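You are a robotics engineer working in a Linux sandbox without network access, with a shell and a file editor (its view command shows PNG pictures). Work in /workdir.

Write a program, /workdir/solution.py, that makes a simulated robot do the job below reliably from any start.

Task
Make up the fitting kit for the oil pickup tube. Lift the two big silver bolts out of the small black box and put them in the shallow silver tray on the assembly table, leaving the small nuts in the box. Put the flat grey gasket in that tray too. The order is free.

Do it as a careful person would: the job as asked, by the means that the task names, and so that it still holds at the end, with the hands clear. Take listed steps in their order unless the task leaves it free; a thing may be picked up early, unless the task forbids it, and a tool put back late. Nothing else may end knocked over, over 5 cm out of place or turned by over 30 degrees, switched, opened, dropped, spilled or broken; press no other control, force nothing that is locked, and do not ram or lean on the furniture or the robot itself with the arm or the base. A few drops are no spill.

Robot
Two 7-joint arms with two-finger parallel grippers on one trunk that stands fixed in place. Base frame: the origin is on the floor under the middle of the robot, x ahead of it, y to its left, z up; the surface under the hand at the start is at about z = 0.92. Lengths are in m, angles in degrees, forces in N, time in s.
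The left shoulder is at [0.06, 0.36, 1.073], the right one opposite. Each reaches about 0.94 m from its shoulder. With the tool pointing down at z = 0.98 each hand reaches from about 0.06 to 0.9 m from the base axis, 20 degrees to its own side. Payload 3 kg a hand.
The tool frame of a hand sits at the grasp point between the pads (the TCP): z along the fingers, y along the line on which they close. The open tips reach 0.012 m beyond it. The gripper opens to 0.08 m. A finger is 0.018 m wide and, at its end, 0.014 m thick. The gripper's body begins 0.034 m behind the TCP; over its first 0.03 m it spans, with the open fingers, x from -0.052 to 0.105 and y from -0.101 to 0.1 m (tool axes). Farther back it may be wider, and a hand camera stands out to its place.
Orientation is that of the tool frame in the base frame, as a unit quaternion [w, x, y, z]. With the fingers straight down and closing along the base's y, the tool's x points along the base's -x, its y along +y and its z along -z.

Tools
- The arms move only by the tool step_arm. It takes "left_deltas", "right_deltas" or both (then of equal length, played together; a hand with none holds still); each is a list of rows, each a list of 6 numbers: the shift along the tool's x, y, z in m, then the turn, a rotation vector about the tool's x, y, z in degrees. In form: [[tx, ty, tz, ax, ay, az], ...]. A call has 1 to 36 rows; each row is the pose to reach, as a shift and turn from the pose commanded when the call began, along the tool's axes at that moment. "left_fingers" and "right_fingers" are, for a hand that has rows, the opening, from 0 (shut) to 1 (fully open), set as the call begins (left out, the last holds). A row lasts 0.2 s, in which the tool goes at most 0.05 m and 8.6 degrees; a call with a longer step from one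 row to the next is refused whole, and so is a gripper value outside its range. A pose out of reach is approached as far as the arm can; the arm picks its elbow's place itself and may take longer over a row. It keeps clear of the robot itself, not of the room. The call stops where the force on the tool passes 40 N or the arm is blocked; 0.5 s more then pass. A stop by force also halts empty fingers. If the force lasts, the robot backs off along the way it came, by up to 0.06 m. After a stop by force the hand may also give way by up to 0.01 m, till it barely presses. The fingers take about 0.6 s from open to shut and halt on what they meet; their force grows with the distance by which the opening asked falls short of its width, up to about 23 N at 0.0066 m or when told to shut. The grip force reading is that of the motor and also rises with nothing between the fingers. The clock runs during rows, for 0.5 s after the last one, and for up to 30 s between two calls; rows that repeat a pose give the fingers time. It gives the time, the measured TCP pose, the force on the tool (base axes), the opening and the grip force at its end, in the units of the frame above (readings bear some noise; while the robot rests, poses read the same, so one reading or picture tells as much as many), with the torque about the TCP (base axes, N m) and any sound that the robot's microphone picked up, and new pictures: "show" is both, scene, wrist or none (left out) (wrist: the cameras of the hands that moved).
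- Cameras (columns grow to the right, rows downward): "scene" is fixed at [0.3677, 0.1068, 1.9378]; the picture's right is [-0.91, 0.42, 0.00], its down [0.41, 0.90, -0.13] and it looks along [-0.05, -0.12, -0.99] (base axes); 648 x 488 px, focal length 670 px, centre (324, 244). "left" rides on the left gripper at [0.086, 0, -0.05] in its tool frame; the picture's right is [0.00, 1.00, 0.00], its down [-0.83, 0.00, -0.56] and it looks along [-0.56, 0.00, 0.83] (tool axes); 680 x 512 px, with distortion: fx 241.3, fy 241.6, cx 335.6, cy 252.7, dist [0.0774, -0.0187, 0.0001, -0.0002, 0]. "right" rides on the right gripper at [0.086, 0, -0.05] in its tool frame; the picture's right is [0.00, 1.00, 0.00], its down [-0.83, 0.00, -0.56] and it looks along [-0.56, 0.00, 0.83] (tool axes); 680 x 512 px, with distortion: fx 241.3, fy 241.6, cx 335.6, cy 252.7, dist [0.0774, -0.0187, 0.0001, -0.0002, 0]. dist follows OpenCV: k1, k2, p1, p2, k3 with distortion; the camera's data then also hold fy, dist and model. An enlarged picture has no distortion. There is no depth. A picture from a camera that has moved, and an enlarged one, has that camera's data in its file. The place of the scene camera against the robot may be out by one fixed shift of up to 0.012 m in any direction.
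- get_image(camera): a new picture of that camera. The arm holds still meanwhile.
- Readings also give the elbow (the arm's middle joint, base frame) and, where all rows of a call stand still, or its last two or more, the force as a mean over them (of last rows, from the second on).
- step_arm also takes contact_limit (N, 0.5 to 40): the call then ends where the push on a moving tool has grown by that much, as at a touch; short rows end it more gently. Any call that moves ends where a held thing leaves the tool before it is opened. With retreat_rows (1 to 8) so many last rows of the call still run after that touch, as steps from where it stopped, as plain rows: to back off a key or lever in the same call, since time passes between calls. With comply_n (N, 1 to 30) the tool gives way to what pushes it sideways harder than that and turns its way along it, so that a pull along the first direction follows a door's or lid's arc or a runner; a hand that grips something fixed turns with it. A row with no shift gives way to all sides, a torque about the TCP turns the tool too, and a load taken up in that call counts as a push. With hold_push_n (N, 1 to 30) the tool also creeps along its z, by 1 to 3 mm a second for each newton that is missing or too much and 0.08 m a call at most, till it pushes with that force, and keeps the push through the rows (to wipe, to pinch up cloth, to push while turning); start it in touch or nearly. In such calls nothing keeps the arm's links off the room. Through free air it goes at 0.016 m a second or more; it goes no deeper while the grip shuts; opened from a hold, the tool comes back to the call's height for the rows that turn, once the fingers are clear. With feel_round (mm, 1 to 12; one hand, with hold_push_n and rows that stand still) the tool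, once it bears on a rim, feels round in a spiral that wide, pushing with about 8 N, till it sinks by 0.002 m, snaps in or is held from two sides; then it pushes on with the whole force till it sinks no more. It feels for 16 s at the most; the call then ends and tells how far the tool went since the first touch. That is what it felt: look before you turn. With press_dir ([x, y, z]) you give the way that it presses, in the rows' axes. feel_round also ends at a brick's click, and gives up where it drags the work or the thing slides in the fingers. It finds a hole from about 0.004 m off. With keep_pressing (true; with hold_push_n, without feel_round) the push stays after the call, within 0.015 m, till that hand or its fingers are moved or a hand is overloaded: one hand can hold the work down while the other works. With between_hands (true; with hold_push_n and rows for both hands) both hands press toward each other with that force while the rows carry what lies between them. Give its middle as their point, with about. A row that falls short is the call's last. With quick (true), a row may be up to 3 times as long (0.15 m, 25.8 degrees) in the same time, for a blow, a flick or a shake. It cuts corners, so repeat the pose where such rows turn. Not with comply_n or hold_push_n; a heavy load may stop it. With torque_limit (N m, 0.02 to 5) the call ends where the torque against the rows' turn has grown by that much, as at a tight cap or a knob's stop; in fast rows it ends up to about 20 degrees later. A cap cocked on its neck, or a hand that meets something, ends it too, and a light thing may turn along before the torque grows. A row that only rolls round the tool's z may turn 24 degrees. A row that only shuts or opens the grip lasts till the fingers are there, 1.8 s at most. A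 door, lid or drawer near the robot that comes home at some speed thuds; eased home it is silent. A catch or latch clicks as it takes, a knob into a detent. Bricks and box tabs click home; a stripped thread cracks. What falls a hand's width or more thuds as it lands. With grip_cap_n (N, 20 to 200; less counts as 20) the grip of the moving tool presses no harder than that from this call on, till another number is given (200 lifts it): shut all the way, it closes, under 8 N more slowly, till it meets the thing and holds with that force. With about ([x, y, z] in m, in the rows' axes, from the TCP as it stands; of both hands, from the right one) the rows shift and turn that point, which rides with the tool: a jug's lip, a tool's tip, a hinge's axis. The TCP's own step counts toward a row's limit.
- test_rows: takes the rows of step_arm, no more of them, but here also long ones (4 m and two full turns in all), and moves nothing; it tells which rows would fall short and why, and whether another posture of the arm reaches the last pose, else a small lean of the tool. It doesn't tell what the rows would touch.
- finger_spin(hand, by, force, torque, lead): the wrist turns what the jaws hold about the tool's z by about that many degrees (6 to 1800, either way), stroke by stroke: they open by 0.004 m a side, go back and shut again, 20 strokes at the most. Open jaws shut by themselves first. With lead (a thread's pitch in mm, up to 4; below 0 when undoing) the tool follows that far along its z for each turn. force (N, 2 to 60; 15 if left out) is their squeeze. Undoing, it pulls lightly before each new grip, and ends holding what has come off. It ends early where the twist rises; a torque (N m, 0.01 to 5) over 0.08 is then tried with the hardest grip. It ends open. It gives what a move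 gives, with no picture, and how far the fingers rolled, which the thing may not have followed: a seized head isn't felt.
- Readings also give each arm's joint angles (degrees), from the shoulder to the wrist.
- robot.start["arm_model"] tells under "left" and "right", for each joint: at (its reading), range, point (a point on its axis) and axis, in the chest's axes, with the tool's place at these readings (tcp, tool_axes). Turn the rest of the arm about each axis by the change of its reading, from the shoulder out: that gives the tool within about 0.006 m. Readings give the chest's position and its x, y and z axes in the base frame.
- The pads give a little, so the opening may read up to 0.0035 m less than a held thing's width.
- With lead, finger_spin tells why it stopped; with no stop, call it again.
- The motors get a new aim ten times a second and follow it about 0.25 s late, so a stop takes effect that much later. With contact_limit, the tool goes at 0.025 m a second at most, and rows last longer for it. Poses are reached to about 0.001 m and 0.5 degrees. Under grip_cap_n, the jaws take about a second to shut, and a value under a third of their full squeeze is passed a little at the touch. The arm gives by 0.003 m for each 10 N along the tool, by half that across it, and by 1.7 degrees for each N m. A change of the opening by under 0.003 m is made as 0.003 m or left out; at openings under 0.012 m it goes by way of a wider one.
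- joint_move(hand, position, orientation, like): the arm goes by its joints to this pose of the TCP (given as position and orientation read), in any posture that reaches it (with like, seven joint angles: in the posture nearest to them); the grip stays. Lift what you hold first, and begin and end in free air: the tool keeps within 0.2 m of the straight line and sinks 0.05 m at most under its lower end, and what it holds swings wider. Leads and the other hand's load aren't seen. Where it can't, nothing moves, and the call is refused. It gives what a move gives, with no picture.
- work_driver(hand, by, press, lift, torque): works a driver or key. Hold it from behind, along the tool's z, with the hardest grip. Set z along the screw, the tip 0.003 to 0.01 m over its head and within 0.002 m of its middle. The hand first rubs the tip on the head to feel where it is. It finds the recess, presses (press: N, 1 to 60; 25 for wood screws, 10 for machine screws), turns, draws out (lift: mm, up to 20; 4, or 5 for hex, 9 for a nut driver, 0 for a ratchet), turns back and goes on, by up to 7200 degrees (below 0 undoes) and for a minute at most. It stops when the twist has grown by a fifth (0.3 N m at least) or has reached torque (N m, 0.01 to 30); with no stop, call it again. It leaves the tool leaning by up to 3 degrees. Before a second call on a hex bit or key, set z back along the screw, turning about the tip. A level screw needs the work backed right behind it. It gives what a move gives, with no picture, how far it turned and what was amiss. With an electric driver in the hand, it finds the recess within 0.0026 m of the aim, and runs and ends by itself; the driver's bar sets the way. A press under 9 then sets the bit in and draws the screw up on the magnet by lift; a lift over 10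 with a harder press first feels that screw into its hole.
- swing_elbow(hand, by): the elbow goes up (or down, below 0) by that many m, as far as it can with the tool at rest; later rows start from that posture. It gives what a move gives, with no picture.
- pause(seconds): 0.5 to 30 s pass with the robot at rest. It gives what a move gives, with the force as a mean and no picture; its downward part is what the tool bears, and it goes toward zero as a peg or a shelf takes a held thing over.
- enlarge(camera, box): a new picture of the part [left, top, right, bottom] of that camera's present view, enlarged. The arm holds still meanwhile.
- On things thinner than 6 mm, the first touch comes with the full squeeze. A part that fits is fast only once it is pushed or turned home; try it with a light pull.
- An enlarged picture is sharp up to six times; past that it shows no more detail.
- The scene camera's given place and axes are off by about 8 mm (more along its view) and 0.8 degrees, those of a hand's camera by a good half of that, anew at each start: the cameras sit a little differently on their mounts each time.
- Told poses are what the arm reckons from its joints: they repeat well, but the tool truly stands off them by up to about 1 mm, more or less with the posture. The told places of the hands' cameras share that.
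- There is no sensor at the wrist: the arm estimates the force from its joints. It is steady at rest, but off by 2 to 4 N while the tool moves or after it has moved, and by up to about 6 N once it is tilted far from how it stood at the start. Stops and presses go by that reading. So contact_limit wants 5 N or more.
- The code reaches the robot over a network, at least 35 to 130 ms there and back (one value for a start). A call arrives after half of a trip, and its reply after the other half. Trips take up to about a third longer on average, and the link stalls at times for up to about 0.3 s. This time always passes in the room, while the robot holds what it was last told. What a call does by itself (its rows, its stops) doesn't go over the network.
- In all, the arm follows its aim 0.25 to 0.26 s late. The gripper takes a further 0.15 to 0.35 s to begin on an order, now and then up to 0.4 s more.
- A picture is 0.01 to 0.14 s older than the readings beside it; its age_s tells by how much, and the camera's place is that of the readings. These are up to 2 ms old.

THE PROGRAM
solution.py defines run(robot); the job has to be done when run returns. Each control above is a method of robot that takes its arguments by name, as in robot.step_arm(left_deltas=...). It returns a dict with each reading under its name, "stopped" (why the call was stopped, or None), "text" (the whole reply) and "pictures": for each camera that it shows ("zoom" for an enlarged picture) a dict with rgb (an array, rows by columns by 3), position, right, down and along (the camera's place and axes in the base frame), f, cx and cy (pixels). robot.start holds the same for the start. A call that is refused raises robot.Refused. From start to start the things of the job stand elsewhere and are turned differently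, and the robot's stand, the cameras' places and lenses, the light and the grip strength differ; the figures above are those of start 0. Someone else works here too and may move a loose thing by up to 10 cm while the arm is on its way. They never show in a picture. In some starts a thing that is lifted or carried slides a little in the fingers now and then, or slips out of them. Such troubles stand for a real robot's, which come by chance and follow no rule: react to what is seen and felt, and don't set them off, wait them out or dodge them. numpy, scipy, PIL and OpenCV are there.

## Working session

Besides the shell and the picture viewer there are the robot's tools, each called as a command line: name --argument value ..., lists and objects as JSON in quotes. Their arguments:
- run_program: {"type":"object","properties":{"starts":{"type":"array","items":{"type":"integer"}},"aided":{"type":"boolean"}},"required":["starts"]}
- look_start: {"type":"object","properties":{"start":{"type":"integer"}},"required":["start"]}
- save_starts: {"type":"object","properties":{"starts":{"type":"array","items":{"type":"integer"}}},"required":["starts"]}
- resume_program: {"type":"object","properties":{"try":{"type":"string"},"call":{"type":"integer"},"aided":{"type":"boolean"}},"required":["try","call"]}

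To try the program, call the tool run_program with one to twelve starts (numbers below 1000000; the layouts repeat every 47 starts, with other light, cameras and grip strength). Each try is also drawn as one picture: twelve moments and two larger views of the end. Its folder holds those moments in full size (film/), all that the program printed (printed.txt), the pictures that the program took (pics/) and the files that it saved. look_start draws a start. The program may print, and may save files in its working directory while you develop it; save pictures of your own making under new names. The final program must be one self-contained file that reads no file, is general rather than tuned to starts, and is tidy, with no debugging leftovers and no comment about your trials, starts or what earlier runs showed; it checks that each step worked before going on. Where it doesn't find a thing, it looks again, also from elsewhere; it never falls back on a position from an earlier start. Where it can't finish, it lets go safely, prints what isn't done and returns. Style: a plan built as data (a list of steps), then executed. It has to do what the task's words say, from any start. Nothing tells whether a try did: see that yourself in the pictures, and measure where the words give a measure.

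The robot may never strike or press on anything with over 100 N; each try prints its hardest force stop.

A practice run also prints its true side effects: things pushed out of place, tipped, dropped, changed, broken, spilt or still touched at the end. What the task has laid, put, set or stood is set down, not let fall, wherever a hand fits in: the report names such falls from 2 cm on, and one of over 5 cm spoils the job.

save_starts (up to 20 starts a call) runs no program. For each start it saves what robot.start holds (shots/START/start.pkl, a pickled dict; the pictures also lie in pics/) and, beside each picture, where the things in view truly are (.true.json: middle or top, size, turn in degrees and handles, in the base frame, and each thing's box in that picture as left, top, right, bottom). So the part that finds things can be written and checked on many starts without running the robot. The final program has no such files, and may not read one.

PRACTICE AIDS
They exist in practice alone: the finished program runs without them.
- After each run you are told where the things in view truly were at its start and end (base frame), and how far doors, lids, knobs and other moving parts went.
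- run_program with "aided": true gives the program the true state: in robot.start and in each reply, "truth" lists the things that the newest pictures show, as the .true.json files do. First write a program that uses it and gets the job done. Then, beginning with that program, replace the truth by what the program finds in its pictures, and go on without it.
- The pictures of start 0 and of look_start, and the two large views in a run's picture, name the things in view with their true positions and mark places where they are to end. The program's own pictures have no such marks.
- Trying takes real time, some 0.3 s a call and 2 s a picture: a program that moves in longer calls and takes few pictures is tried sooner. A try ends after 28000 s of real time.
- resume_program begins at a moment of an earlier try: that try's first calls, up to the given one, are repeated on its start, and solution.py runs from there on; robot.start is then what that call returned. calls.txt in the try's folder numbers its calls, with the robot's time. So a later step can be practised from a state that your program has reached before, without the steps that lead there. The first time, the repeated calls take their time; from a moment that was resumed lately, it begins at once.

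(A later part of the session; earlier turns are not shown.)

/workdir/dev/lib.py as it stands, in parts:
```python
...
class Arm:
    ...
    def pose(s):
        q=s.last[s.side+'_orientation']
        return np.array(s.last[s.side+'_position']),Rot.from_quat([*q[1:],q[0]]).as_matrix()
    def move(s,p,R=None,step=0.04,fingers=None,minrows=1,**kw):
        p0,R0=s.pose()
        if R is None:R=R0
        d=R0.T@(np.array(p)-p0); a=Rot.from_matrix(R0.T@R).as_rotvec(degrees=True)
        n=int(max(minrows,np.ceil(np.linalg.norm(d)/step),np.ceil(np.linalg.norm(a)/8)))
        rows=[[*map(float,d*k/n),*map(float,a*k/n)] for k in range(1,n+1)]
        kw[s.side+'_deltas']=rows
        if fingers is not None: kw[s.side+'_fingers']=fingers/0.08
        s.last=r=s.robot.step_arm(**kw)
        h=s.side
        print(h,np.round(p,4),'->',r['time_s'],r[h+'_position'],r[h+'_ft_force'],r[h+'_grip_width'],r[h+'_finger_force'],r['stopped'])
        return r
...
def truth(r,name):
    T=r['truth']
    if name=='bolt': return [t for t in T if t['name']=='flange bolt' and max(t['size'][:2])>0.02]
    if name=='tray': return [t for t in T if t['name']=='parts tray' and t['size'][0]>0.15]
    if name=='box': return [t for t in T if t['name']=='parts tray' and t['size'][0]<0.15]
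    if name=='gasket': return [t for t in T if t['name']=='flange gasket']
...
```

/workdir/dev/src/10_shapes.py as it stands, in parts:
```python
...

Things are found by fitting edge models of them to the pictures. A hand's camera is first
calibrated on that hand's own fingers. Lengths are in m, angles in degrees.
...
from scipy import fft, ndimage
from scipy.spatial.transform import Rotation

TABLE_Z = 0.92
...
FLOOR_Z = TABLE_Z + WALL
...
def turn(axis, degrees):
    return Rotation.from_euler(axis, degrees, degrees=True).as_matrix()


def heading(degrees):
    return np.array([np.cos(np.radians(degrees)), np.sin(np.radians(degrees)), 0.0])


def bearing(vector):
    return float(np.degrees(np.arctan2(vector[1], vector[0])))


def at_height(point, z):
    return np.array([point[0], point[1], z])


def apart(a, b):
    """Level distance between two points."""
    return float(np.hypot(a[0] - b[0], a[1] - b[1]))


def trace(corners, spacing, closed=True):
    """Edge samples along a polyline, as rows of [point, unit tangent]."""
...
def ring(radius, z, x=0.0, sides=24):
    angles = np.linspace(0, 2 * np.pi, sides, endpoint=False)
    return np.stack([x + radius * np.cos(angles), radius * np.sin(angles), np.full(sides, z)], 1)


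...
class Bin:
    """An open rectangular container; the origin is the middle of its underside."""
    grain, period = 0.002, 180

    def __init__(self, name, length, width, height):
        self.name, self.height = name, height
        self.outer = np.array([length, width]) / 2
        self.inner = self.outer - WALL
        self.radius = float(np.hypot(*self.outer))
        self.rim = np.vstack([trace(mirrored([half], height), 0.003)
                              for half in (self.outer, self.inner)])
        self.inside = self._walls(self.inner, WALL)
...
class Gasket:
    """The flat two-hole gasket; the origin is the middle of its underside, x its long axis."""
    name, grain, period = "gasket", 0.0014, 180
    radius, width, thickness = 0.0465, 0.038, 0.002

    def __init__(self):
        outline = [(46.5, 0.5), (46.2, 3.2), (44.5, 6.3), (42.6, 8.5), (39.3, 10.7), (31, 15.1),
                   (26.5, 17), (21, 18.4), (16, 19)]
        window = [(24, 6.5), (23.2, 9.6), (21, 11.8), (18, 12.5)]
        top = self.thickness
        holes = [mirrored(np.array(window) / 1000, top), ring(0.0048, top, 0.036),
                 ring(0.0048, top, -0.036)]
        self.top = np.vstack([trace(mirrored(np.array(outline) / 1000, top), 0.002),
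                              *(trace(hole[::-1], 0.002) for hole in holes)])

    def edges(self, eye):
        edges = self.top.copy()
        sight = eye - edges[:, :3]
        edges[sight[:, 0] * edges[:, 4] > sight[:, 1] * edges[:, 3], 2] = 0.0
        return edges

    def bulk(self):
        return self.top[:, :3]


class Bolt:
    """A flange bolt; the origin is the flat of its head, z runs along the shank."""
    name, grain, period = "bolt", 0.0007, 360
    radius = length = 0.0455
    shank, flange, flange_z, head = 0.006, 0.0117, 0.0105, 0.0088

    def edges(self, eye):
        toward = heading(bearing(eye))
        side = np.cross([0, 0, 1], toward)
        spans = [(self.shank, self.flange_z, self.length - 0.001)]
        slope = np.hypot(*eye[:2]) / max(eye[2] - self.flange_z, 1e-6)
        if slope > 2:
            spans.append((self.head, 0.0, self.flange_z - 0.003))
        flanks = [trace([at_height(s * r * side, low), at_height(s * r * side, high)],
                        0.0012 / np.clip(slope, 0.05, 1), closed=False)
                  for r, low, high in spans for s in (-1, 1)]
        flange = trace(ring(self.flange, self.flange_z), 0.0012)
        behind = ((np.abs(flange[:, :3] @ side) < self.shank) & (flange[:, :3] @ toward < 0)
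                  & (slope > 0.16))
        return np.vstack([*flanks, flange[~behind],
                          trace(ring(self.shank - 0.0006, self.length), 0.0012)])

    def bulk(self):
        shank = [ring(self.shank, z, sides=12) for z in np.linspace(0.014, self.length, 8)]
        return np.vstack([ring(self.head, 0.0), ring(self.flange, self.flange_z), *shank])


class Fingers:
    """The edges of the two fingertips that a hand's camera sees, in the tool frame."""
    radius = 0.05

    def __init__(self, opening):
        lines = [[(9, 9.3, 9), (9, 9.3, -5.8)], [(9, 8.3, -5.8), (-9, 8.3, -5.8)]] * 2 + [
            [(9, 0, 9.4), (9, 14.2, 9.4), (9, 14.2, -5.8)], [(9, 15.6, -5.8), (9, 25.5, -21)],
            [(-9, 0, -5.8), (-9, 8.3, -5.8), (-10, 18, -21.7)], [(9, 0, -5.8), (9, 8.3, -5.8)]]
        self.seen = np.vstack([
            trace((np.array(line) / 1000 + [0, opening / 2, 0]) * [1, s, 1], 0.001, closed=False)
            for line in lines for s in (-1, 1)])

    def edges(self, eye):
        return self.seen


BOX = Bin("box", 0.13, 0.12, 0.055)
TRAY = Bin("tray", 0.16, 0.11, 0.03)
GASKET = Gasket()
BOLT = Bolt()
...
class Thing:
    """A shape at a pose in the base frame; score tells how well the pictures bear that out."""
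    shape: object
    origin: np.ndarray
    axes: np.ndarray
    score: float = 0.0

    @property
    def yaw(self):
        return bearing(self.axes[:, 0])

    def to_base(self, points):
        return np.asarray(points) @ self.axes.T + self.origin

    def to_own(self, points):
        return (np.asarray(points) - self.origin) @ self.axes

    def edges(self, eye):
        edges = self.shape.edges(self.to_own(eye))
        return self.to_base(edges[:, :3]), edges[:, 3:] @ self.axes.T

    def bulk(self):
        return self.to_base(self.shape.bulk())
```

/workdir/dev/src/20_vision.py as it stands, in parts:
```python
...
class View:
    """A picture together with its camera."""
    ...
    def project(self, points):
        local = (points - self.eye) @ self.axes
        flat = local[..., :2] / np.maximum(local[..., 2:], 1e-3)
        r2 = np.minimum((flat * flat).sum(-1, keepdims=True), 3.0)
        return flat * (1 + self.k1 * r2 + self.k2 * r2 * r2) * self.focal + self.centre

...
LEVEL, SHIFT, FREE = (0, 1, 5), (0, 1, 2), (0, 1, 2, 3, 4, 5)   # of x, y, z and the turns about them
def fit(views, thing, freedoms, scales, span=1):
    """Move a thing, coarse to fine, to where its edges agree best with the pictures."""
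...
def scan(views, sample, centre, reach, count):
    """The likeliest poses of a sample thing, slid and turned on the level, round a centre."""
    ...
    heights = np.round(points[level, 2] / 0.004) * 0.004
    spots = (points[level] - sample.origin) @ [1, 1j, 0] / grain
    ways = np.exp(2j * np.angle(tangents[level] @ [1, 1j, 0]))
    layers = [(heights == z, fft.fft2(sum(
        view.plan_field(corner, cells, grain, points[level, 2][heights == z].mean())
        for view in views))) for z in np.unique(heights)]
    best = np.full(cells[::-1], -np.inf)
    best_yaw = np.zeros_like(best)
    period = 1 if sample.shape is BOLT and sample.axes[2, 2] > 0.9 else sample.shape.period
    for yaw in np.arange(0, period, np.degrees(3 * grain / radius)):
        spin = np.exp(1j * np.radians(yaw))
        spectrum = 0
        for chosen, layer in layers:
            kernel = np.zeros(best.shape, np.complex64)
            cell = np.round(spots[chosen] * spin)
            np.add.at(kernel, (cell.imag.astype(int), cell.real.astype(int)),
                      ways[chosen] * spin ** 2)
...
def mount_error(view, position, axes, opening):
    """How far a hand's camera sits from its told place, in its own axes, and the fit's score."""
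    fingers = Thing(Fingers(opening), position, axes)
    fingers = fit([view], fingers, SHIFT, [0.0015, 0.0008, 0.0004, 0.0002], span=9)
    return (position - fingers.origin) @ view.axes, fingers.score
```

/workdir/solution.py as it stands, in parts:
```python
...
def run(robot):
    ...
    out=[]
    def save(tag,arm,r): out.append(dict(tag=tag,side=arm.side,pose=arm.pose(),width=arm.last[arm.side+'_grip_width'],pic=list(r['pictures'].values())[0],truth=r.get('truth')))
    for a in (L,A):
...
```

```bash
cd /workdir/dev; python3 - <<'E'
import re
s=open('src/10_shapes.py').read()
a=s.index('class Bolt:');b=s.index('class Fingers:')
s=s[:a]+'''class Bolt:
    """A flange bolt; the origin is on its axis near the middle, z runs from head to tip."""
    name, grain, period, sure = "bolt", 0.0008, 360, 0.42
    radius, shank, flange, head = 0.024, 0.006, 0.0117, 0.0088
    head_z, flange_z, tip_z = -0.024, -0.0135, 0.0215
    width = 2 * shank
    rests = [(-head_z, 0), (0.0095, 99)]

    def edges(self, eye):
        toward = heading(bearing(eye))
        side = np.cross([0, 0, 1], toward)
        spans = [(self.shank, self.flange_z, self.tip_z - 0.001)]
        slope = np.hypot(*eye[:2]) / max(eye[2] - self.flange_z, 1e-6)
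        if slope > 2:
            spans.append((self.head, self.head_z, self.flange_z - 0.003))
        flanks = [trace([at_height(s * r * side, low), at_height(s * r * side, high)],
                        0.0012 / np.clip(slope, 0.05, 1), closed=False)
                  for r, low, high in spans for s in (-1, 1)]
        flange = trace(ring(self.flange, self.flange_z), 0.0012)
        behind = ((np.abs(flange[:, :3] @ side) < self.shank) & (flange[:, :3] @ toward < 0)
                  & (slope > 0.16))
        return np.vstack([*flanks, flange[~behind],
                          trace(ring(self.shank - 0.0006, self.tip_z), 0.0012)])

    def bulk(self):
        shank = [ring(self.shank, z, sides=12) for z in np.linspace(self.flange_z, self.tip_z, 9)]
        return np.vstack([ring(self.head, self.head_z), ring(self.flange, self.flange_z), *shank])


'''+s[b:]
s=s.replace('''    grain, period = 0.002, 180
''','''    grain, period, sure = 0.002, 180, 0.4
    rests = [(0.0, 0)]
''').replace('''    name, grain, period = "gasket", 0.0014, 180
''','''    name, grain, period, sure = "gasket", 0.0014, 180, 0.5
    rests = [(0.0, 0)]
''').replace('''    def to_base(self, points):''','''    @property
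    def upright(self):
        return self.axes[2, 2] > 0.9

    @property
    def sure(self):
        return self.score > self.shape.sure

    def carried(self, old, new):
        """This thing after the frame that it rides on has gone from old to new."""
        return replace(self, origin=new.to_base(old.to_own(self.origin)),
                       axes=new.axes @ old.axes.T @ self.axes)

    def holds(self, points, slack=0.0):
        """Whether these points all lie within the walls of this bin."""
        return bool((np.abs(self.to_own(points)[..., :2]) < self.shape.inner + slack).all())

    def to_base(self, points):''').replace('from scipy.spatial.transform','from scipy.spatial import cKDTree\nfrom scipy.spatial.transform')
open('src/10_shapes.py','w').write(s)
s=open('src/20_vision.py').read()
s=s.replace('sample.axes[2, 2] > 0.9','sample.upright')
open('src/20_vision.py','w').write(s)
E
cat > src/30_hand.py <<'E'
# ---------------------------------------------------------------- hands

TIP = 0.0122                  # how far the fingertips reach beyond the TCP
PALM = 0.034                  # how far behind the TCP the gripper's body begins
FULL_OPENING = 0.08
TRAVEL_Z = TABLE_Z + 0.11     # an empty hand clears the work from here up
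TOUCH_N = 7


class Setback(Exception):
    """Something didn't go as intended; the step may be tried again."""


def pointing_down(yaw):
    return turn("z", yaw) @ np.diag([-1.0, 1.0, -1.0])


def clearance(points, position, axes, opening):
    """The least gap between these points and a hand that has come straight down to a pose."""
    x, y, z = ((points - position) @ axes).T
    y = np.abs(y)
    thickness = np.interp(TIP - z, [0, 0.036], [0.0145, 0.0265])
    parts = [(np.abs(x) - 0.01, np.maximum(opening / 2 - y, y - opening / 2 - thickness), z - TIP),
             (np.abs(x) - 0.033, y - 0.102, z + PALM),
             (np.maximum(x - 0.106, -x - 0.053), y - 0.035, z + PALM)]
    gaps = np.array(parts)
    return float((np.linalg.norm(np.maximum(gaps, 0), axis=1) + np.minimum(gaps.max(1), 0)).min())


class Hand:
    """One arm, always with its fingers pointing down, and the camera that it carries."""

    def __init__(self, robot, side):
        self.robot, self.side, self.reading = robot, side, robot.start
        self.sign = 1 if side == "left" else -1
        self.shoulder = np.add(robot.start["chest position"],
                               robot.start["arm_model"][side]["point"][0])
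        self.first_view, self.first_tool = View(robot.start["pictures"][side]), self.tool
        self.mount_error = None
        self.load = None          # the held thing, in the tool frame

    def read(self, name):
        return self.reading[f"{self.side}_{name}"]

    @property
    def position(self):
        return np.array(self.read("position"))

    @property
    def tool(self):
        axes = Rotation.from_quat(np.roll(self.read("orientation"), -1)).as_matrix()
        return Thing(None, self.position, axes)

    @property
    def yaw(self):
        """The turn about the vertical, counted on past half a turn as the wrist has made it."""
        rough = bearing(self.position - self.shoulder) + self.sign * self.read("joint angles")[6]
        return rough + (bearing(-self.tool.axes[:, 0]) - rough + 180) % 360 - 180

    def spare_reach(self, point):
        """How much farther the arm could stretch with its TCP at this point."""
        wrist = apart(point, self.shoulder) - 0.088, point[2] + 0.207 - self.shoulder[2]
        return 0.708 - float(np.hypot(*wrist))

    def yaw_range(self, point):
        return bearing(point - self.shoulder) + np.sort(self.sign * np.array([-190, 100]))

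    def _step(self, rows, **options):
        self.reading = self.robot.step_arm(**{f"{self.side}_deltas": rows}, **options)

    def _glide(self, target, yaw, pace, **options):
        """Head for a pose in a straight line; returns why the arm stopped on the way, if it did."""
        for _ in range(6):
            tool, swing = self.tool, yaw - self.yaw
            way = target - tool.origin
            rows = int(np.ceil(max(np.linalg.norm(way) / pace, abs(swing) / 8, 1)))
            share = min(1, 36 / rows, 160 / max(abs(swing), 1))
            axes = pointing_down(yaw - swing * (1 - share))
            delta = np.r_[way @ tool.axes * share,
                          Rotation.from_matrix(tool.axes.T @ axes).as_rotvec(degrees=True)]
            rows = min(36, int(np.ceil(rows * share)))
            self._step(np.outer(np.arange(1, rows + 1) / rows, delta).tolist(), **options)
            if self.reading["stopped"] or share == 1:
                break
        return self.reading["stopped"]

    def move(self, target, yaw=None, pace=0.04):
        yaw = float(np.clip(self.yaw if yaw is None else yaw, *self.yaw_range(target) + [-3, 3]))
        for _ in range(2):
            stopped = self._glide(target, yaw, pace)
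            self.check_load()
            if stopped:
                raise Setback(f"the {self.side} hand {stopped}")
            if np.linalg.norm(self.position - target) < 0.004 and abs(self.yaw - yaw) < 3:
                return
        raise Setback(f"the {self.side} hand falls short of {np.round(target, 3)}")

    def rise(self, z):
        if self.position[2] < z - 0.005:
            self.move(at_height(self.position, z), pace=0.015)

    def travel(self, target, yaw=None):
        self.rise(TRAVEL_Z)
        if np.linalg.norm(self.position - target) > 0.004 or yaw is not None:
            self.move(target, yaw)

    def park(self):
        place = at_height(self.shoulder + [0.32, 0.14 * self.sign, 0], TABLE_Z + 0.3)
        if np.linalg.norm(self.position - place) > 0.01:
            self.rise(TABLE_Z + 0.2)
            self.move(place, 0)

    def lower(self, target, yaw, pace):
        """Go down gently until the target or a touch; returns how far short of it the hand is."""
        self._glide(target, yaw, pace, contact_limit=TOUCH_N)
        return self.position[2] - target[2]

    def grip(self, opening):
        self._step([[0] * 6] * 5, **{f"{self.side}_fingers": min(1.0, opening / FULL_OPENING)})

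    def check_load(self):
        if self.load is not None and (self.read("finger_force") < 2
                                      or self.read("grip_width") < 0.005):
            name, self.load = self.load.shape.name, None
            raise Setback(f"the {name} slipped out of the fingers")

    def look(self, centre, radius):
        """An enlarged view of a level disc."""
        rim = self.first_tool.to_base(self.tool.to_own(centre + ring(radius, 0.0)))
        picture = enlarge(self.robot, self.side, self.first_view, rim)
        return View(picture, np.zeros(3) if self.mount_error is None else self.mount_error)

    def calibrate(self):
        """Find the camera's true place on the hand from where the open fingers show."""
        if self.read("grip_width") < FULL_OPENING - 0.005:
            self.grip(FULL_OPENING)
        for _ in range(4):
            tool = self.tool
            error, score = mount_error(self.look(tool.origin, 0.065), tool.origin, tool.axes,
                                       self.read("grip_width"))
            if score > 0.45:
                self.mount_error = error
                return
            self.move(self.position, self.yaw - 40 * self.sign)
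        raise Setback(f"the {self.side} camera doesn't show the fingers clearly")


def enlarge(robot, camera, view, points):
    """A new picture of the part of a camera's view that has these points in it."""
    pixels = view.project(points)
    low = np.clip(pixels.min(0), 0, view.size - 40)
    high = np.clip(pixels.max(0), low + 40, view.size)
    return robot.enlarge(camera=camera, box=[int(v) for v in (*low, *high)])["pictures"]["zoom"]


E
cat > src/40_job.py <<'E'
# ---------------------------------------------------------------- the job

SHAPES = {"box": BOX, "tray": TRAY, "gasket": GASKET, "first bolt": BOLT, "second bolt": BOLT}
KIT = ("gasket", "first bolt", "second bolt")
BASE = Thing(None, np.zeros(3), np.eye(3))
AREA_MIDDLE, AREA_HALF = np.array([0.55, 0.0, TABLE_Z]), np.array([0.35, 0.42])


@dataclass
class Stance:
    """Where a hand is to be for taking or leaving a thing."""
    position: np.ndarray
    yaw: float
    opening: float
    merit: float


class Job:
    def __init__(self, robot):
        self.robot = robot
        self.hands = [Hand(robot, "right"), Hand(robot, "left")]
        self.hand = self.hands[0]
        self.known = {}

    # ---- hands

    def use_hand(self, *points):
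        """Work with a hand that reaches these points well, and park the other."""
        def ease(hand):
            spare = min(hand.spare_reach(at_height(p, TRAVEL_Z)) for p in points)
            return min(spare, 0.04) + 0.005 * (hand is self.hand)

        self.hand = max(self.hands, key=ease)
        for hand in self.hands:
            if hand is not self.hand:
                hand.park()
        return self.hand

    def get_ready(self):
        for hand in self.hands:
            if hand.mount_error is None:
                hand.calibrate()

    def clear_hands(self):
        for hand in self.hands:
            hand.park()

    # ---- finding things

    def bin_at(self, point):
        bins = [thing for thing in self.known.values() if isinstance(thing.shape, Bin)]
        return next((thing for thing in bins if thing.holds(point)), None)

    def ground(self, point):
        return FLOOR_Z if self.bin_at(point) else TABLE_Z

    def remember(self, name, thing):
        """Note where a thing is now; what lay in a bin has gone along with it."""
        old = self.known.get(name)
        if old and isinstance(old.shape, Bin):
            for part in KIT:
                if part in self.known and old.holds(self.known[part].origin):
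                    self.known[part] = self.known[part].carried(old, thing)
        self.known[name] = thing

    def look_down(self, centre, radius, height, sideways=0.0):
        """Bring a hand's camera over a place and take a view of it."""
        hand = self.use_hand(centre)
        yaw = bearing(centre - hand.shoulder)
        behind = radius - 0.2 * height
        place = at_height(centre + heading(yaw) * (0.086 - behind) + heading(yaw + 90) * sideways,
                          TABLE_Z + height)
        while hand.spare_reach(place) < 0.015:
            place = place - 0.01 * heading(yaw)
        hand.travel(place, yaw)
        return hand.look(at_height(centre, TABLE_Z + 0.03), radius + 0.01)

    def candidates(self, name, views, centre, reach):
        """Where the pictures suggest that the named thing is, the likeliest first."""
        shape = SHAPES[name]
        found = []
        for height, tilt in shape.rests:
            level = TABLE_Z if isinstance(shape, Bin) else self.ground(centre)
            sample = Thing(shape, at_height(centre, level + height), turn("y", tilt))
            for thing in scan(views, sample, centre, reach, 6):
                if name in KIT:
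                    thing.origin[2] = self.ground(thing.origin) + height
                    thing = fit(views, thing, LEVEL, [shape.grain / 2, shape.grain / 4])
                found.append(thing)
        rivals = [thing for other, thing in self.known.items()
                  if other != name and type(thing.shape) is type(shape)]
        distinct = []
        for thing in sorted(found, key=lambda thing: -thing.score):
            if all(apart(thing.origin, rival.origin) > 0.6 * shape.radius
                   for rival in rivals + distinct):
                distinct.append(thing)
        return distinct

    def inspect(self, name, place):
        """Look closely at a place; returns the named thing if it is there."""
        shape = SHAPES[name]
        if shape is BOLT:
            holder = self.bin_at(place)
            place = holder.origin if holder else place
            views = [self.look_down(place, 0.075, 0.14, side) for side in (-0.035, 0.035)]
            reach = 0.075
        else:
            views = [self.look_down(place, shape.radius + 0.04, 0.17)]
            reach = 0.07
        return next((t for t in self.candidates(name, views, place, reach) if t.sure), None)

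    def leads(self, name):
        """Places that are worth a close look, from ever wider searches."""
        def likeliest(view, centre, reach):
            return [thing.origin for thing in self.candidates(name, [view], centre, reach)[:2]]

        last = self.known[name].origin if name in self.known else None
        if last is not None:
            yield last
        if SHAPES[name] is BOLT:
            yield self.find("box").origin
        if last is not None:
            if name in KIT:
                yield self.find("tray").origin
            yield from likeliest(self.look_down(last, 0.2, 0.25), last, 0.16)
        self.clear_hands()
        scene = View(self.robot.get_image(camera="scene")["pictures"]["scene"])
        yield from likeliest(scene, AREA_MIDDLE, AREA_HALF)
        for x, y in itertools.product((-0.4, 0.4), (0, -0.6, 0.6)):
            centre = AREA_MIDDLE + [x * AREA_HALF[0], y * AREA_HALF[1], 0]
            yield from likeliest(self.look_down(centre, 0.2, 0.28), centre, 0.18)

    def find(self, name):
        for place in self.leads(name):
            thing = self.inspect(name, place)
            if thing:
                self.remember(name, thing)
                return thing
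        raise Setback(f"the {name} is nowhere to be seen")

    def confirm(self, name, view):
        """Correct a thing's pose from a new view; false if it isn't where it was."""
        thing = fit([view], self.known[name], LEVEL, [0.0015, 0.0008, 0.0004, 0.0002], span=2)
        if thing.score > 0.8 * thing.shape.sure:
            self.remember(name, thing)
            return True
        return False

    def in_tray(self, name):
        return self.known["tray"].holds(self.known[name].bulk(), slack=0.002)

    # ---- choosing where the hand goes

    def obstacles(self, name):
        return np.vstack([thing.bulk() for other, thing in self.known.items() if other != name])

    def grasp_stance(self, name, hand):
        """The grasp that keeps the hand clearest of everything else."""
        thing, obstacles = self.known[name], self.obstacles(name)
        low, high = hand.yaw_range(thing.origin)
        position = at_height(thing.origin, self.ground(thing.origin) + TIP)
        if thing.shape is BOLT and thing.upright:
            position[2] = thing.origin[2] + BOLT.tip_z - 0.005
            yaws = np.arange(low, high, 5)
        else:
            long_axis = thing.axes[:, 2 if thing.shape is BOLT else 0]
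            yaws = np.arange(low + (bearing(long_axis) - low) % 180, high, 180)
            if self.known["box"].holds(thing.origin):
                position[2] = TABLE_Z + BOX.height - PALM + 0.001
        stances = []
        for yaw, play in itertools.product(yaws, (0.004, 0.005, 0.007)):
            opening = thing.shape.width + 2 * play
            room = clearance(obstacles, position, pointing_down(yaw), opening)
            strain = abs(yaw - bearing(position - hand.shoulder))
            stances.append(Stance(position, yaw, opening,
                                  min(room, 0.008) + 0.8 * play - 1e-5 * strain))
        return max(stances, key=lambda stance: stance.merit)

    def drop_stance(self, name, hand):
        """A place in the tray with room for both the load and the opening fingers."""
        tray, obstacles, load = self.known["tray"], self.obstacles(name), hand.load.bulk()
        footprints = cKDTree(obstacles[:, :2])
        opening = hand.read("grip_width") + 0.01
        z = FLOOR_Z + max(load[:, 2].max(), TIP)
        stances = []
        for yaw in np.arange(*hand.yaw_range(tray.origin) + [5, -5], 10):
            axes = pointing_down(yaw)
            for u, v in itertools.product(np.linspace(-0.05, 0.05, 11), np.linspace(-0.024, 0.024, 7)):
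                position = at_height(tray.to_base([u, v, 0]) - axes @ hand.load.origin, z)
                if hand.spare_reach(position + [0, 0, 0.06]) < 0:
                    continue
                room = min(clearance(obstacles, position, axes, opening), 0.012,
                           footprints.query((position + load @ axes.T)[:, :2])[0].min())
                stances.append(Stance(position, yaw, opening,
                                      room - 0.05 * np.hypot(u, v) - 2e-5 * abs(yaw - hand.yaw)))
        return max(stances, key=lambda stance: stance.merit, default=None)

    # ---- moving things

    def take(self, name):
        thing = self.known[name]
        hand = self.use_hand(thing.origin, self.known["tray"].origin)
        stance = self.grasp_stance(name, hand)
        hover_z = TABLE_Z + BOX.height + TIP + 0.012
        hand.travel(at_height(stance.position, TRAVEL_Z), stance.yaw)
        hand.grip(stance.opening)
        hand.move(at_height(stance.position, hover_z), stance.yaw, pace=0.015)
        if not self.confirm(name, hand.look(thing.origin, thing.shape.radius + 0.025)):
            raise Setback(f"the {name} is no longer where it was")
        thing = self.known[name]
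        target = at_height(thing.origin, stance.position[2])
        hand.move(at_height(target, hover_z - 0.004), stance.yaw, pace=0.004)
        short = hand.lower(target + [0, 0, 0.004 * (thing.shape is GASKET)], stance.yaw, 0.005)
        if short > 0.004:
            raise Setback(f"the hand met something on its way down to the {name}")
        if thing.shape is GASKET:
            hand.lower(target - [0, 0, 0.004], stance.yaw, 0.0015)
        hand.grip(GASKET.width - 0.004 if thing.shape is GASKET else 0.0)
        if abs(hand.read("grip_width") - thing.shape.width) > 0.003 or hand.read("finger_force") < 3:
            hand.grip(stance.opening)
            raise Setback(f"the fingers didn't close on the {name}")
        hand.load = thing.carried(hand.tool, BASE)
        hand.load.origin[1] = 0.0

    def carry(self, name, target, yaw):
        """Take the load over a place, no higher than the rims on the way call for."""
        hand = self.hand
        hang = max(hand.load.bulk()[:, 2].max(), TIP) + 0.012
        low, high = TABLE_Z + TRAY.height + hang, TABLE_Z + BOX.height + hang
        way = np.linspace(hand.position, target, 30)
        tall = self.obstacles(name)
        tall = cKDTree(tall[tall[:, 2] > TABLE_Z + TRAY.height + 0.002, :2])
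        blocked = np.nonzero(tall.query(way[:, :2])[0] < hand.load.shape.radius + 0.012)[0]
        if blocked.size:
            hand.rise(high)
            hand.move(at_height(way[min(blocked[-1] + 1, 29)], high), pace=0.025)
        hand.rise(low)
        hand.move(at_height(target, high if 29 in blocked else low), yaw, pace=0.025)

    def leave(self, name):
        hand = self.hand
        stance = self.drop_stance(name, hand)
        self.carry(name, stance.position, stance.yaw)
        view = hand.look(self.known["tray"].origin, TRAY.radius + 0.04)
        if not self.confirm("tray", view):
            view = hand.look(self.known["tray"].origin, 0.3)
            self.remember("tray", self.candidates("tray", [view], self.known["tray"].origin, 0.13)[0])
        stance = self.drop_stance(name, hand)
        self.carry(name, stance.position, stance.yaw)
        self.set_down(name, stance)

    def set_down(self, name, stance):
        hand = self.hand
        if hand.lower(stance.position + [0, 0, 0.005], stance.yaw, 0.005) < 0.002:
            hand.lower(stance.position - [0, 0, 0.006], stance.yaw, 0.0015)
        hand.check_load()
        self.known[name], hand.load = hand.load.carried(BASE, hand.tool), None
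        hand.grip(stance.opening)
        hand.rise(TRAVEL_Z)

    def deliver(self, name):
        """See that the named thing lies in the tray, and put it there if it doesn't."""
        self.find(name)
        if self.in_tray(name):
            return
        self.take(name)
        load = self.hand.load
        try:
            self.leave(name)
        except Setback:
            self.known[name] = load.carried(BASE, self.hand.tool)
            raise
        self.find(name)
        if not self.in_tray(name):
            raise Setback(f"the {name} didn't end up in the tray")


PLAN = [
    ("calibrate the hand cameras", Job.get_ready, ()),
    ("find the box", Job.find, ("box",)),
    ("find the tray", Job.find, ("tray",)),
    ("put the gasket in the tray", Job.deliver, ("gasket",)),
    ("put the first bolt in the tray", Job.deliver, ("first bolt",)),
    ("put the second bolt in the tray", Job.deliver, ("second bolt",)),
    ("take the hands clear", Job.clear_hands, ()),
]


def run(robot):
    job = Job(robot)
    for title, action, arguments in PLAN:
        for _ in range(3):
            try:
                action(job, *arguments)
                break
            except Setback as setback:
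                print(f"{title}: {setback}")
        else:
            print(f"Not done: {title}")
E
cat > devlog.py <<'E'
"""Development-only wrapper: logs calls, pictures and truth."""
import pickle,time,numpy as np,cv2,builtins
def brief(T):
    o=[]
    for t in T or []:
        n=t['name']
        if n=='flange gasket' or n=='parts tray' or (n=='flange bolt' and sorted(t['size'])[1]>0.02):
            n={'flange gasket':'G','flange bolt':'B'}.get(n) or ('T' if t['size'][0]>.15 else 'X')
            o.append(f"{n}{t['centre']}/{t['yaw']:.0f}/{t['tilt']}".replace(' ',''))
    return ' '.join(sorted(o))
def wrap(G,hook=None):
    run=G['run']
    def devrun(robot):
        f=open('log.txt','w');pics=[];ctx=['']
        def log(*a): print(*a,file=f,flush=True)
        G['print']=lambda *a:(log('PRINT',*a),builtins.print(*a))
        class R:
            start=robot.start;Refused=robot.Refused;n=0
            def __getattr__(s,name):
                def call(**kw):
                    r=getattr(robot,name)(**kw);R.n+=1
                    if name=='step_arm':
                        h='left' if 'left_deltas' in kw else 'right'
                        log(R.n,r['time_s'],h[0],len(kw[h+'_deltas']),'c'*('contact_limit' in kw),r[h+'_position'],'j7',r[h+'_joint angles'][6],'F',r[h+'_ft_force'],'w',r[h+'_grip_width'],r[h+'_finger_force'],r['stopped'] or '',*[l for l in r['text'].split('\n') if 'sound' in l or 'heard' in l])
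                    for c,p in r.get('pictures',{}).items():
                        log(R.n,'PIC',len(pics),kw.get('camera'),brief(r.get('truth')))
                        pics.append(dict(n=R.n,camera=kw.get('camera'),truth=r.get('truth'),ctx=ctx[0]));p['id']=len(pics)-1
                    return r
                return call
        V=G['View'];init=V.__init__
        def vinit(s,p,e=(0,0,0)):
            init(s,p,e);s.id=p.get('id')
            if s.id is not None:
                q=dict(p);q['rgb']=cv2.imencode('.png',p['rgb'])[1];pics[s.id].update(pic=q,err=e)
        V.__init__=vinit
        def desc(t): return f"{np.round(t.origin,4).tolist()}/{(t.yaw if t.upright else G['bearing'](t.axes[:,2])):.0f}/{np.degrees(np.arccos(min(1,t.axes[2,2]))):.0f}:{t.score:.2f}".replace(' ','')
        def show(v):
            if isinstance(v,G['Thing']): return desc(v)
            if isinstance(v,V): return f'pic{v.id}'
            if isinstance(v,G['Stance']): return f'{np.round(v.position,4)} yaw {v.yaw:.0f} open {v.opening:.3f} merit {v.merit:.4f}'
            if isinstance(v,(list,tuple)): return '['+' '.join(show(x) for x in v[:4])+']'
            if isinstance(v,np.ndarray): return str(np.round(v,4)) if v.size<4 else ''
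            if isinstance(v,G['Hand']): return v.side
            if isinstance(v,float): return f'{v:.3f}'
            return '' if isinstance(v,G['Job']) else str(v)
        def spy(owner,name):
            get=owner.get if isinstance(owner,dict) else lambda n:getattr(owner,n,None)
            fn=get(name)
            if fn is None: return
            def w(*a,**k):
                t=time.time();old=ctx[0];ctx[0]=name+' '+' '.join(x for x in a if isinstance(x,str))
                try: r=fn(*a,**k)
                finally: ctx[0]=old
                extra=desc(a[0].known[a[1]]) if name=='confirm' else ''
                log('   >',name,*[show(x) for x in a],'=',show(r),extra,f'({time.time()-t:.1f}s)');return r
            owner.__setitem__(name,w) if isinstance(owner,dict) else setattr(owner,name,w)
        for n in ('candidates','confirm','grasp_stance','drop_stance','inspect','watch_load','nuts','free_place','nudge_stance','settle','rest_stance'): spy(G['Job'],n)
        spy(G,'mount_error')
        if hook: hook(G,log)
        try: run(R())
        finally: pickle.dump(pics,open('pics.pkl','wb'))
    return devrun
E
cat > build.sh <<'E'
#!/bin/bash
# build.sh [final|dev|hook name]
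cd /workdir/dev; cat src/[0-9]*.py > sol.py; cp sol.py ../solution.py
if [ "$1" != final ]; then
printf '\n\nimport sys; sys.path.insert(0,"/workdir/dev"); import devlog\n' >> ../solution.py
if [ "$1" = dev ]; then echo 'run = devlog.wrap(globals())' >> ../solution.py; else echo "import hooks; run = devlog.wrap(globals(), hooks.$1)" >> ../solution.py; fi
fi
python3 -c "import sol"
E
chmod +x build.sh; ./build.sh dev
```

```text
(no output)
```

run_program --starts '[0,5]' --aided true

```text
start 0: the program ran to its end; ended at 163 s after 107 calls; force stops 0; side effects: none; picture: runs/005_start0/film.png
truly, at the start (base frame, m): flange bolt middle [0.365, -0.03, 0.947], turned -90.0 degrees; parts tray middle [0.436, 0.183, 0.935], turned 46.0 degrees; flange bolt middle [0.315, 0.03, 0.947], turned -90.0 degrees; flange gasket middle [0.578, -0.2, 0.921], turned 119.0 degrees; nut middle [0.305, -0.035, 0.928], turned -90.0 degrees; nut middle [0.375, 0.035, 0.928], turned -90.0 degrees; nut middle [0.34, 0.0, 0.928], turned -90.0 degrees; empty plastic bag middle [0.656, 0.012, 0.925], its own corners [[0.611, 0.058, 0.938], [0.587, 0.03, 0.923], [0.696, -0.044, 0.92], [0.725, -0.006, 0.922]], 71% lying open; oil pickup tube middle [0.795, -0.073, 0.938], turned -90.0 degrees; parts tray middle [0.34, 0.0, 0.947], turned -90.0 degrees; sponge middle [0.535, 0.5, 0.936]; long flange bolt middle [0.878, -0.149, 0.945], turned -56.0 degrees; long flange bolt middle [0.879, -0.133, 0.945], turned -67.0 degrees; long flange bolt middle [0.88, -0.117, 0.945], turned -81.0 degrees; long flange bolt middle [0.879, -0.102, 0.945], turned -76.0 degrees; dead blow mallet middle [0.734, 0.433, 0.951], turned -89.0 degrees
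truly, at the end (base frame, m): flange bolt middle [0.435, 0.183, 0.947], turned -82.0 degrees; parts tray middle [0.436, 0.183, 0.935], turned 46.0 degrees; flange bolt middle [0.408, 0.154, 0.947], turned -84.0 degrees; flange gasket middle [0.518, -0.141, 0.921], turned 127.0 degrees; nut middle [0.305, -0.035, 0.928], turned -90.0 degrees; nut middle [0.375, 0.035, 0.928], turned -90.0 degrees; nut middle [0.34, 0.0, 0.928], turned -90.0 degrees; sponge middle [0.535, 0.5, 0.936]; fuel injector middle [0.525, 0.73, 0.995], turned -90.0 degrees; piston middle [0.62, 0.62, 0.972], turned -70.0 degrees; tappet middle [0.607, 0.71, 0.947], turned -90.0 degrees; tappet middle [0.611, 0.755, 0.947], turned -90.0 degrees
put the gasket in the tray: the gasket slipped out of the fingers
put the gasket in the tray: the gasket slipped out of the fingers
put the gasket in the tray: the gasket slipped out of the fingers
Not done: put the gasket in the tray

start 5: the program ran to its end; ended at 172 s after 106 calls; force stops 0; side effects: none; picture: runs/005_start5/film.png
truly, at the start (base frame, m): flange bolt middle [0.365, 0.02, 0.947], turned -90.0 degrees; parts tray middle [0.544, -0.063, 0.935], turned -6.0 degrees; flange bolt middle [0.315, 0.08, 0.947], turned -90.0 degrees; flange gasket middle [0.678, -0.12, 0.921], turned 123.0 degrees; nut middle [0.305, 0.015, 0.928], turned -90.0 degrees; nut middle [0.375, 0.085, 0.928], turned -90.0 degrees; nut middle [0.34, 0.05, 0.928], turned -90.0 degrees; seal bag middle [0.681, 0.144, 0.923], turned -90.0 degrees; empty plastic bag middle [0.656, 0.062, 0.925], its own corners [[0.611, 0.108, 0.938], [0.587, 0.08, 0.923], [0.696, 0.006, 0.92], [0.725, 0.044, 0.922]], 71% lying open; oil pickup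 tube middle [0.795, -0.023, 0.938], turned -90.0 degrees; lid middle [0.935, 0.343, 1.118], turned -115.0 degrees; parts tray middle [0.34, 0.05, 0.947], turned -90.0 degrees; dead blow mallet middle [0.734, 0.483, 0.951], turned -89.0 degrees; water bottle middle [0.935, 0.343, 1.021], turned -115.0 degrees; flange bolt middle [0.914, 0.051, 0.938], turned -52.0 degrees; flange bolt middle [0.913, 0.036, 0.938], turned -48.0 degrees
truly, at the end (base frame, m): flange bolt middle [0.544, -0.065, 0.947], turned -77.0 degrees; parts tray middle [0.544, -0.063, 0.935], turned -6.0 degrees; flange bolt middle [0.504, -0.059, 0.947], turned -99.0 degrees; flange gasket middle [0.691, -0.113, 0.921], turned 123.0 degrees; nut middle [0.305, 0.015, 0.928], turned -90.0 degrees; nut middle [0.375, 0.085, 0.928], turned -90.0 degrees; nut middle [0.34, 0.05, 0.928], turned -90.0 degrees; sponge middle [0.535, 0.55, 0.936]; piston middle [0.62, 0.67, 0.972], turned -70.0 degrees
put the gasket in the tray: the gasket slipped out of the fingers
put the gasket in the tray: the gasket slipped out of the fingers
put the gasket in the tray: the gasket slipped out of the fingers
Not done: put the gasket in the tray
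```

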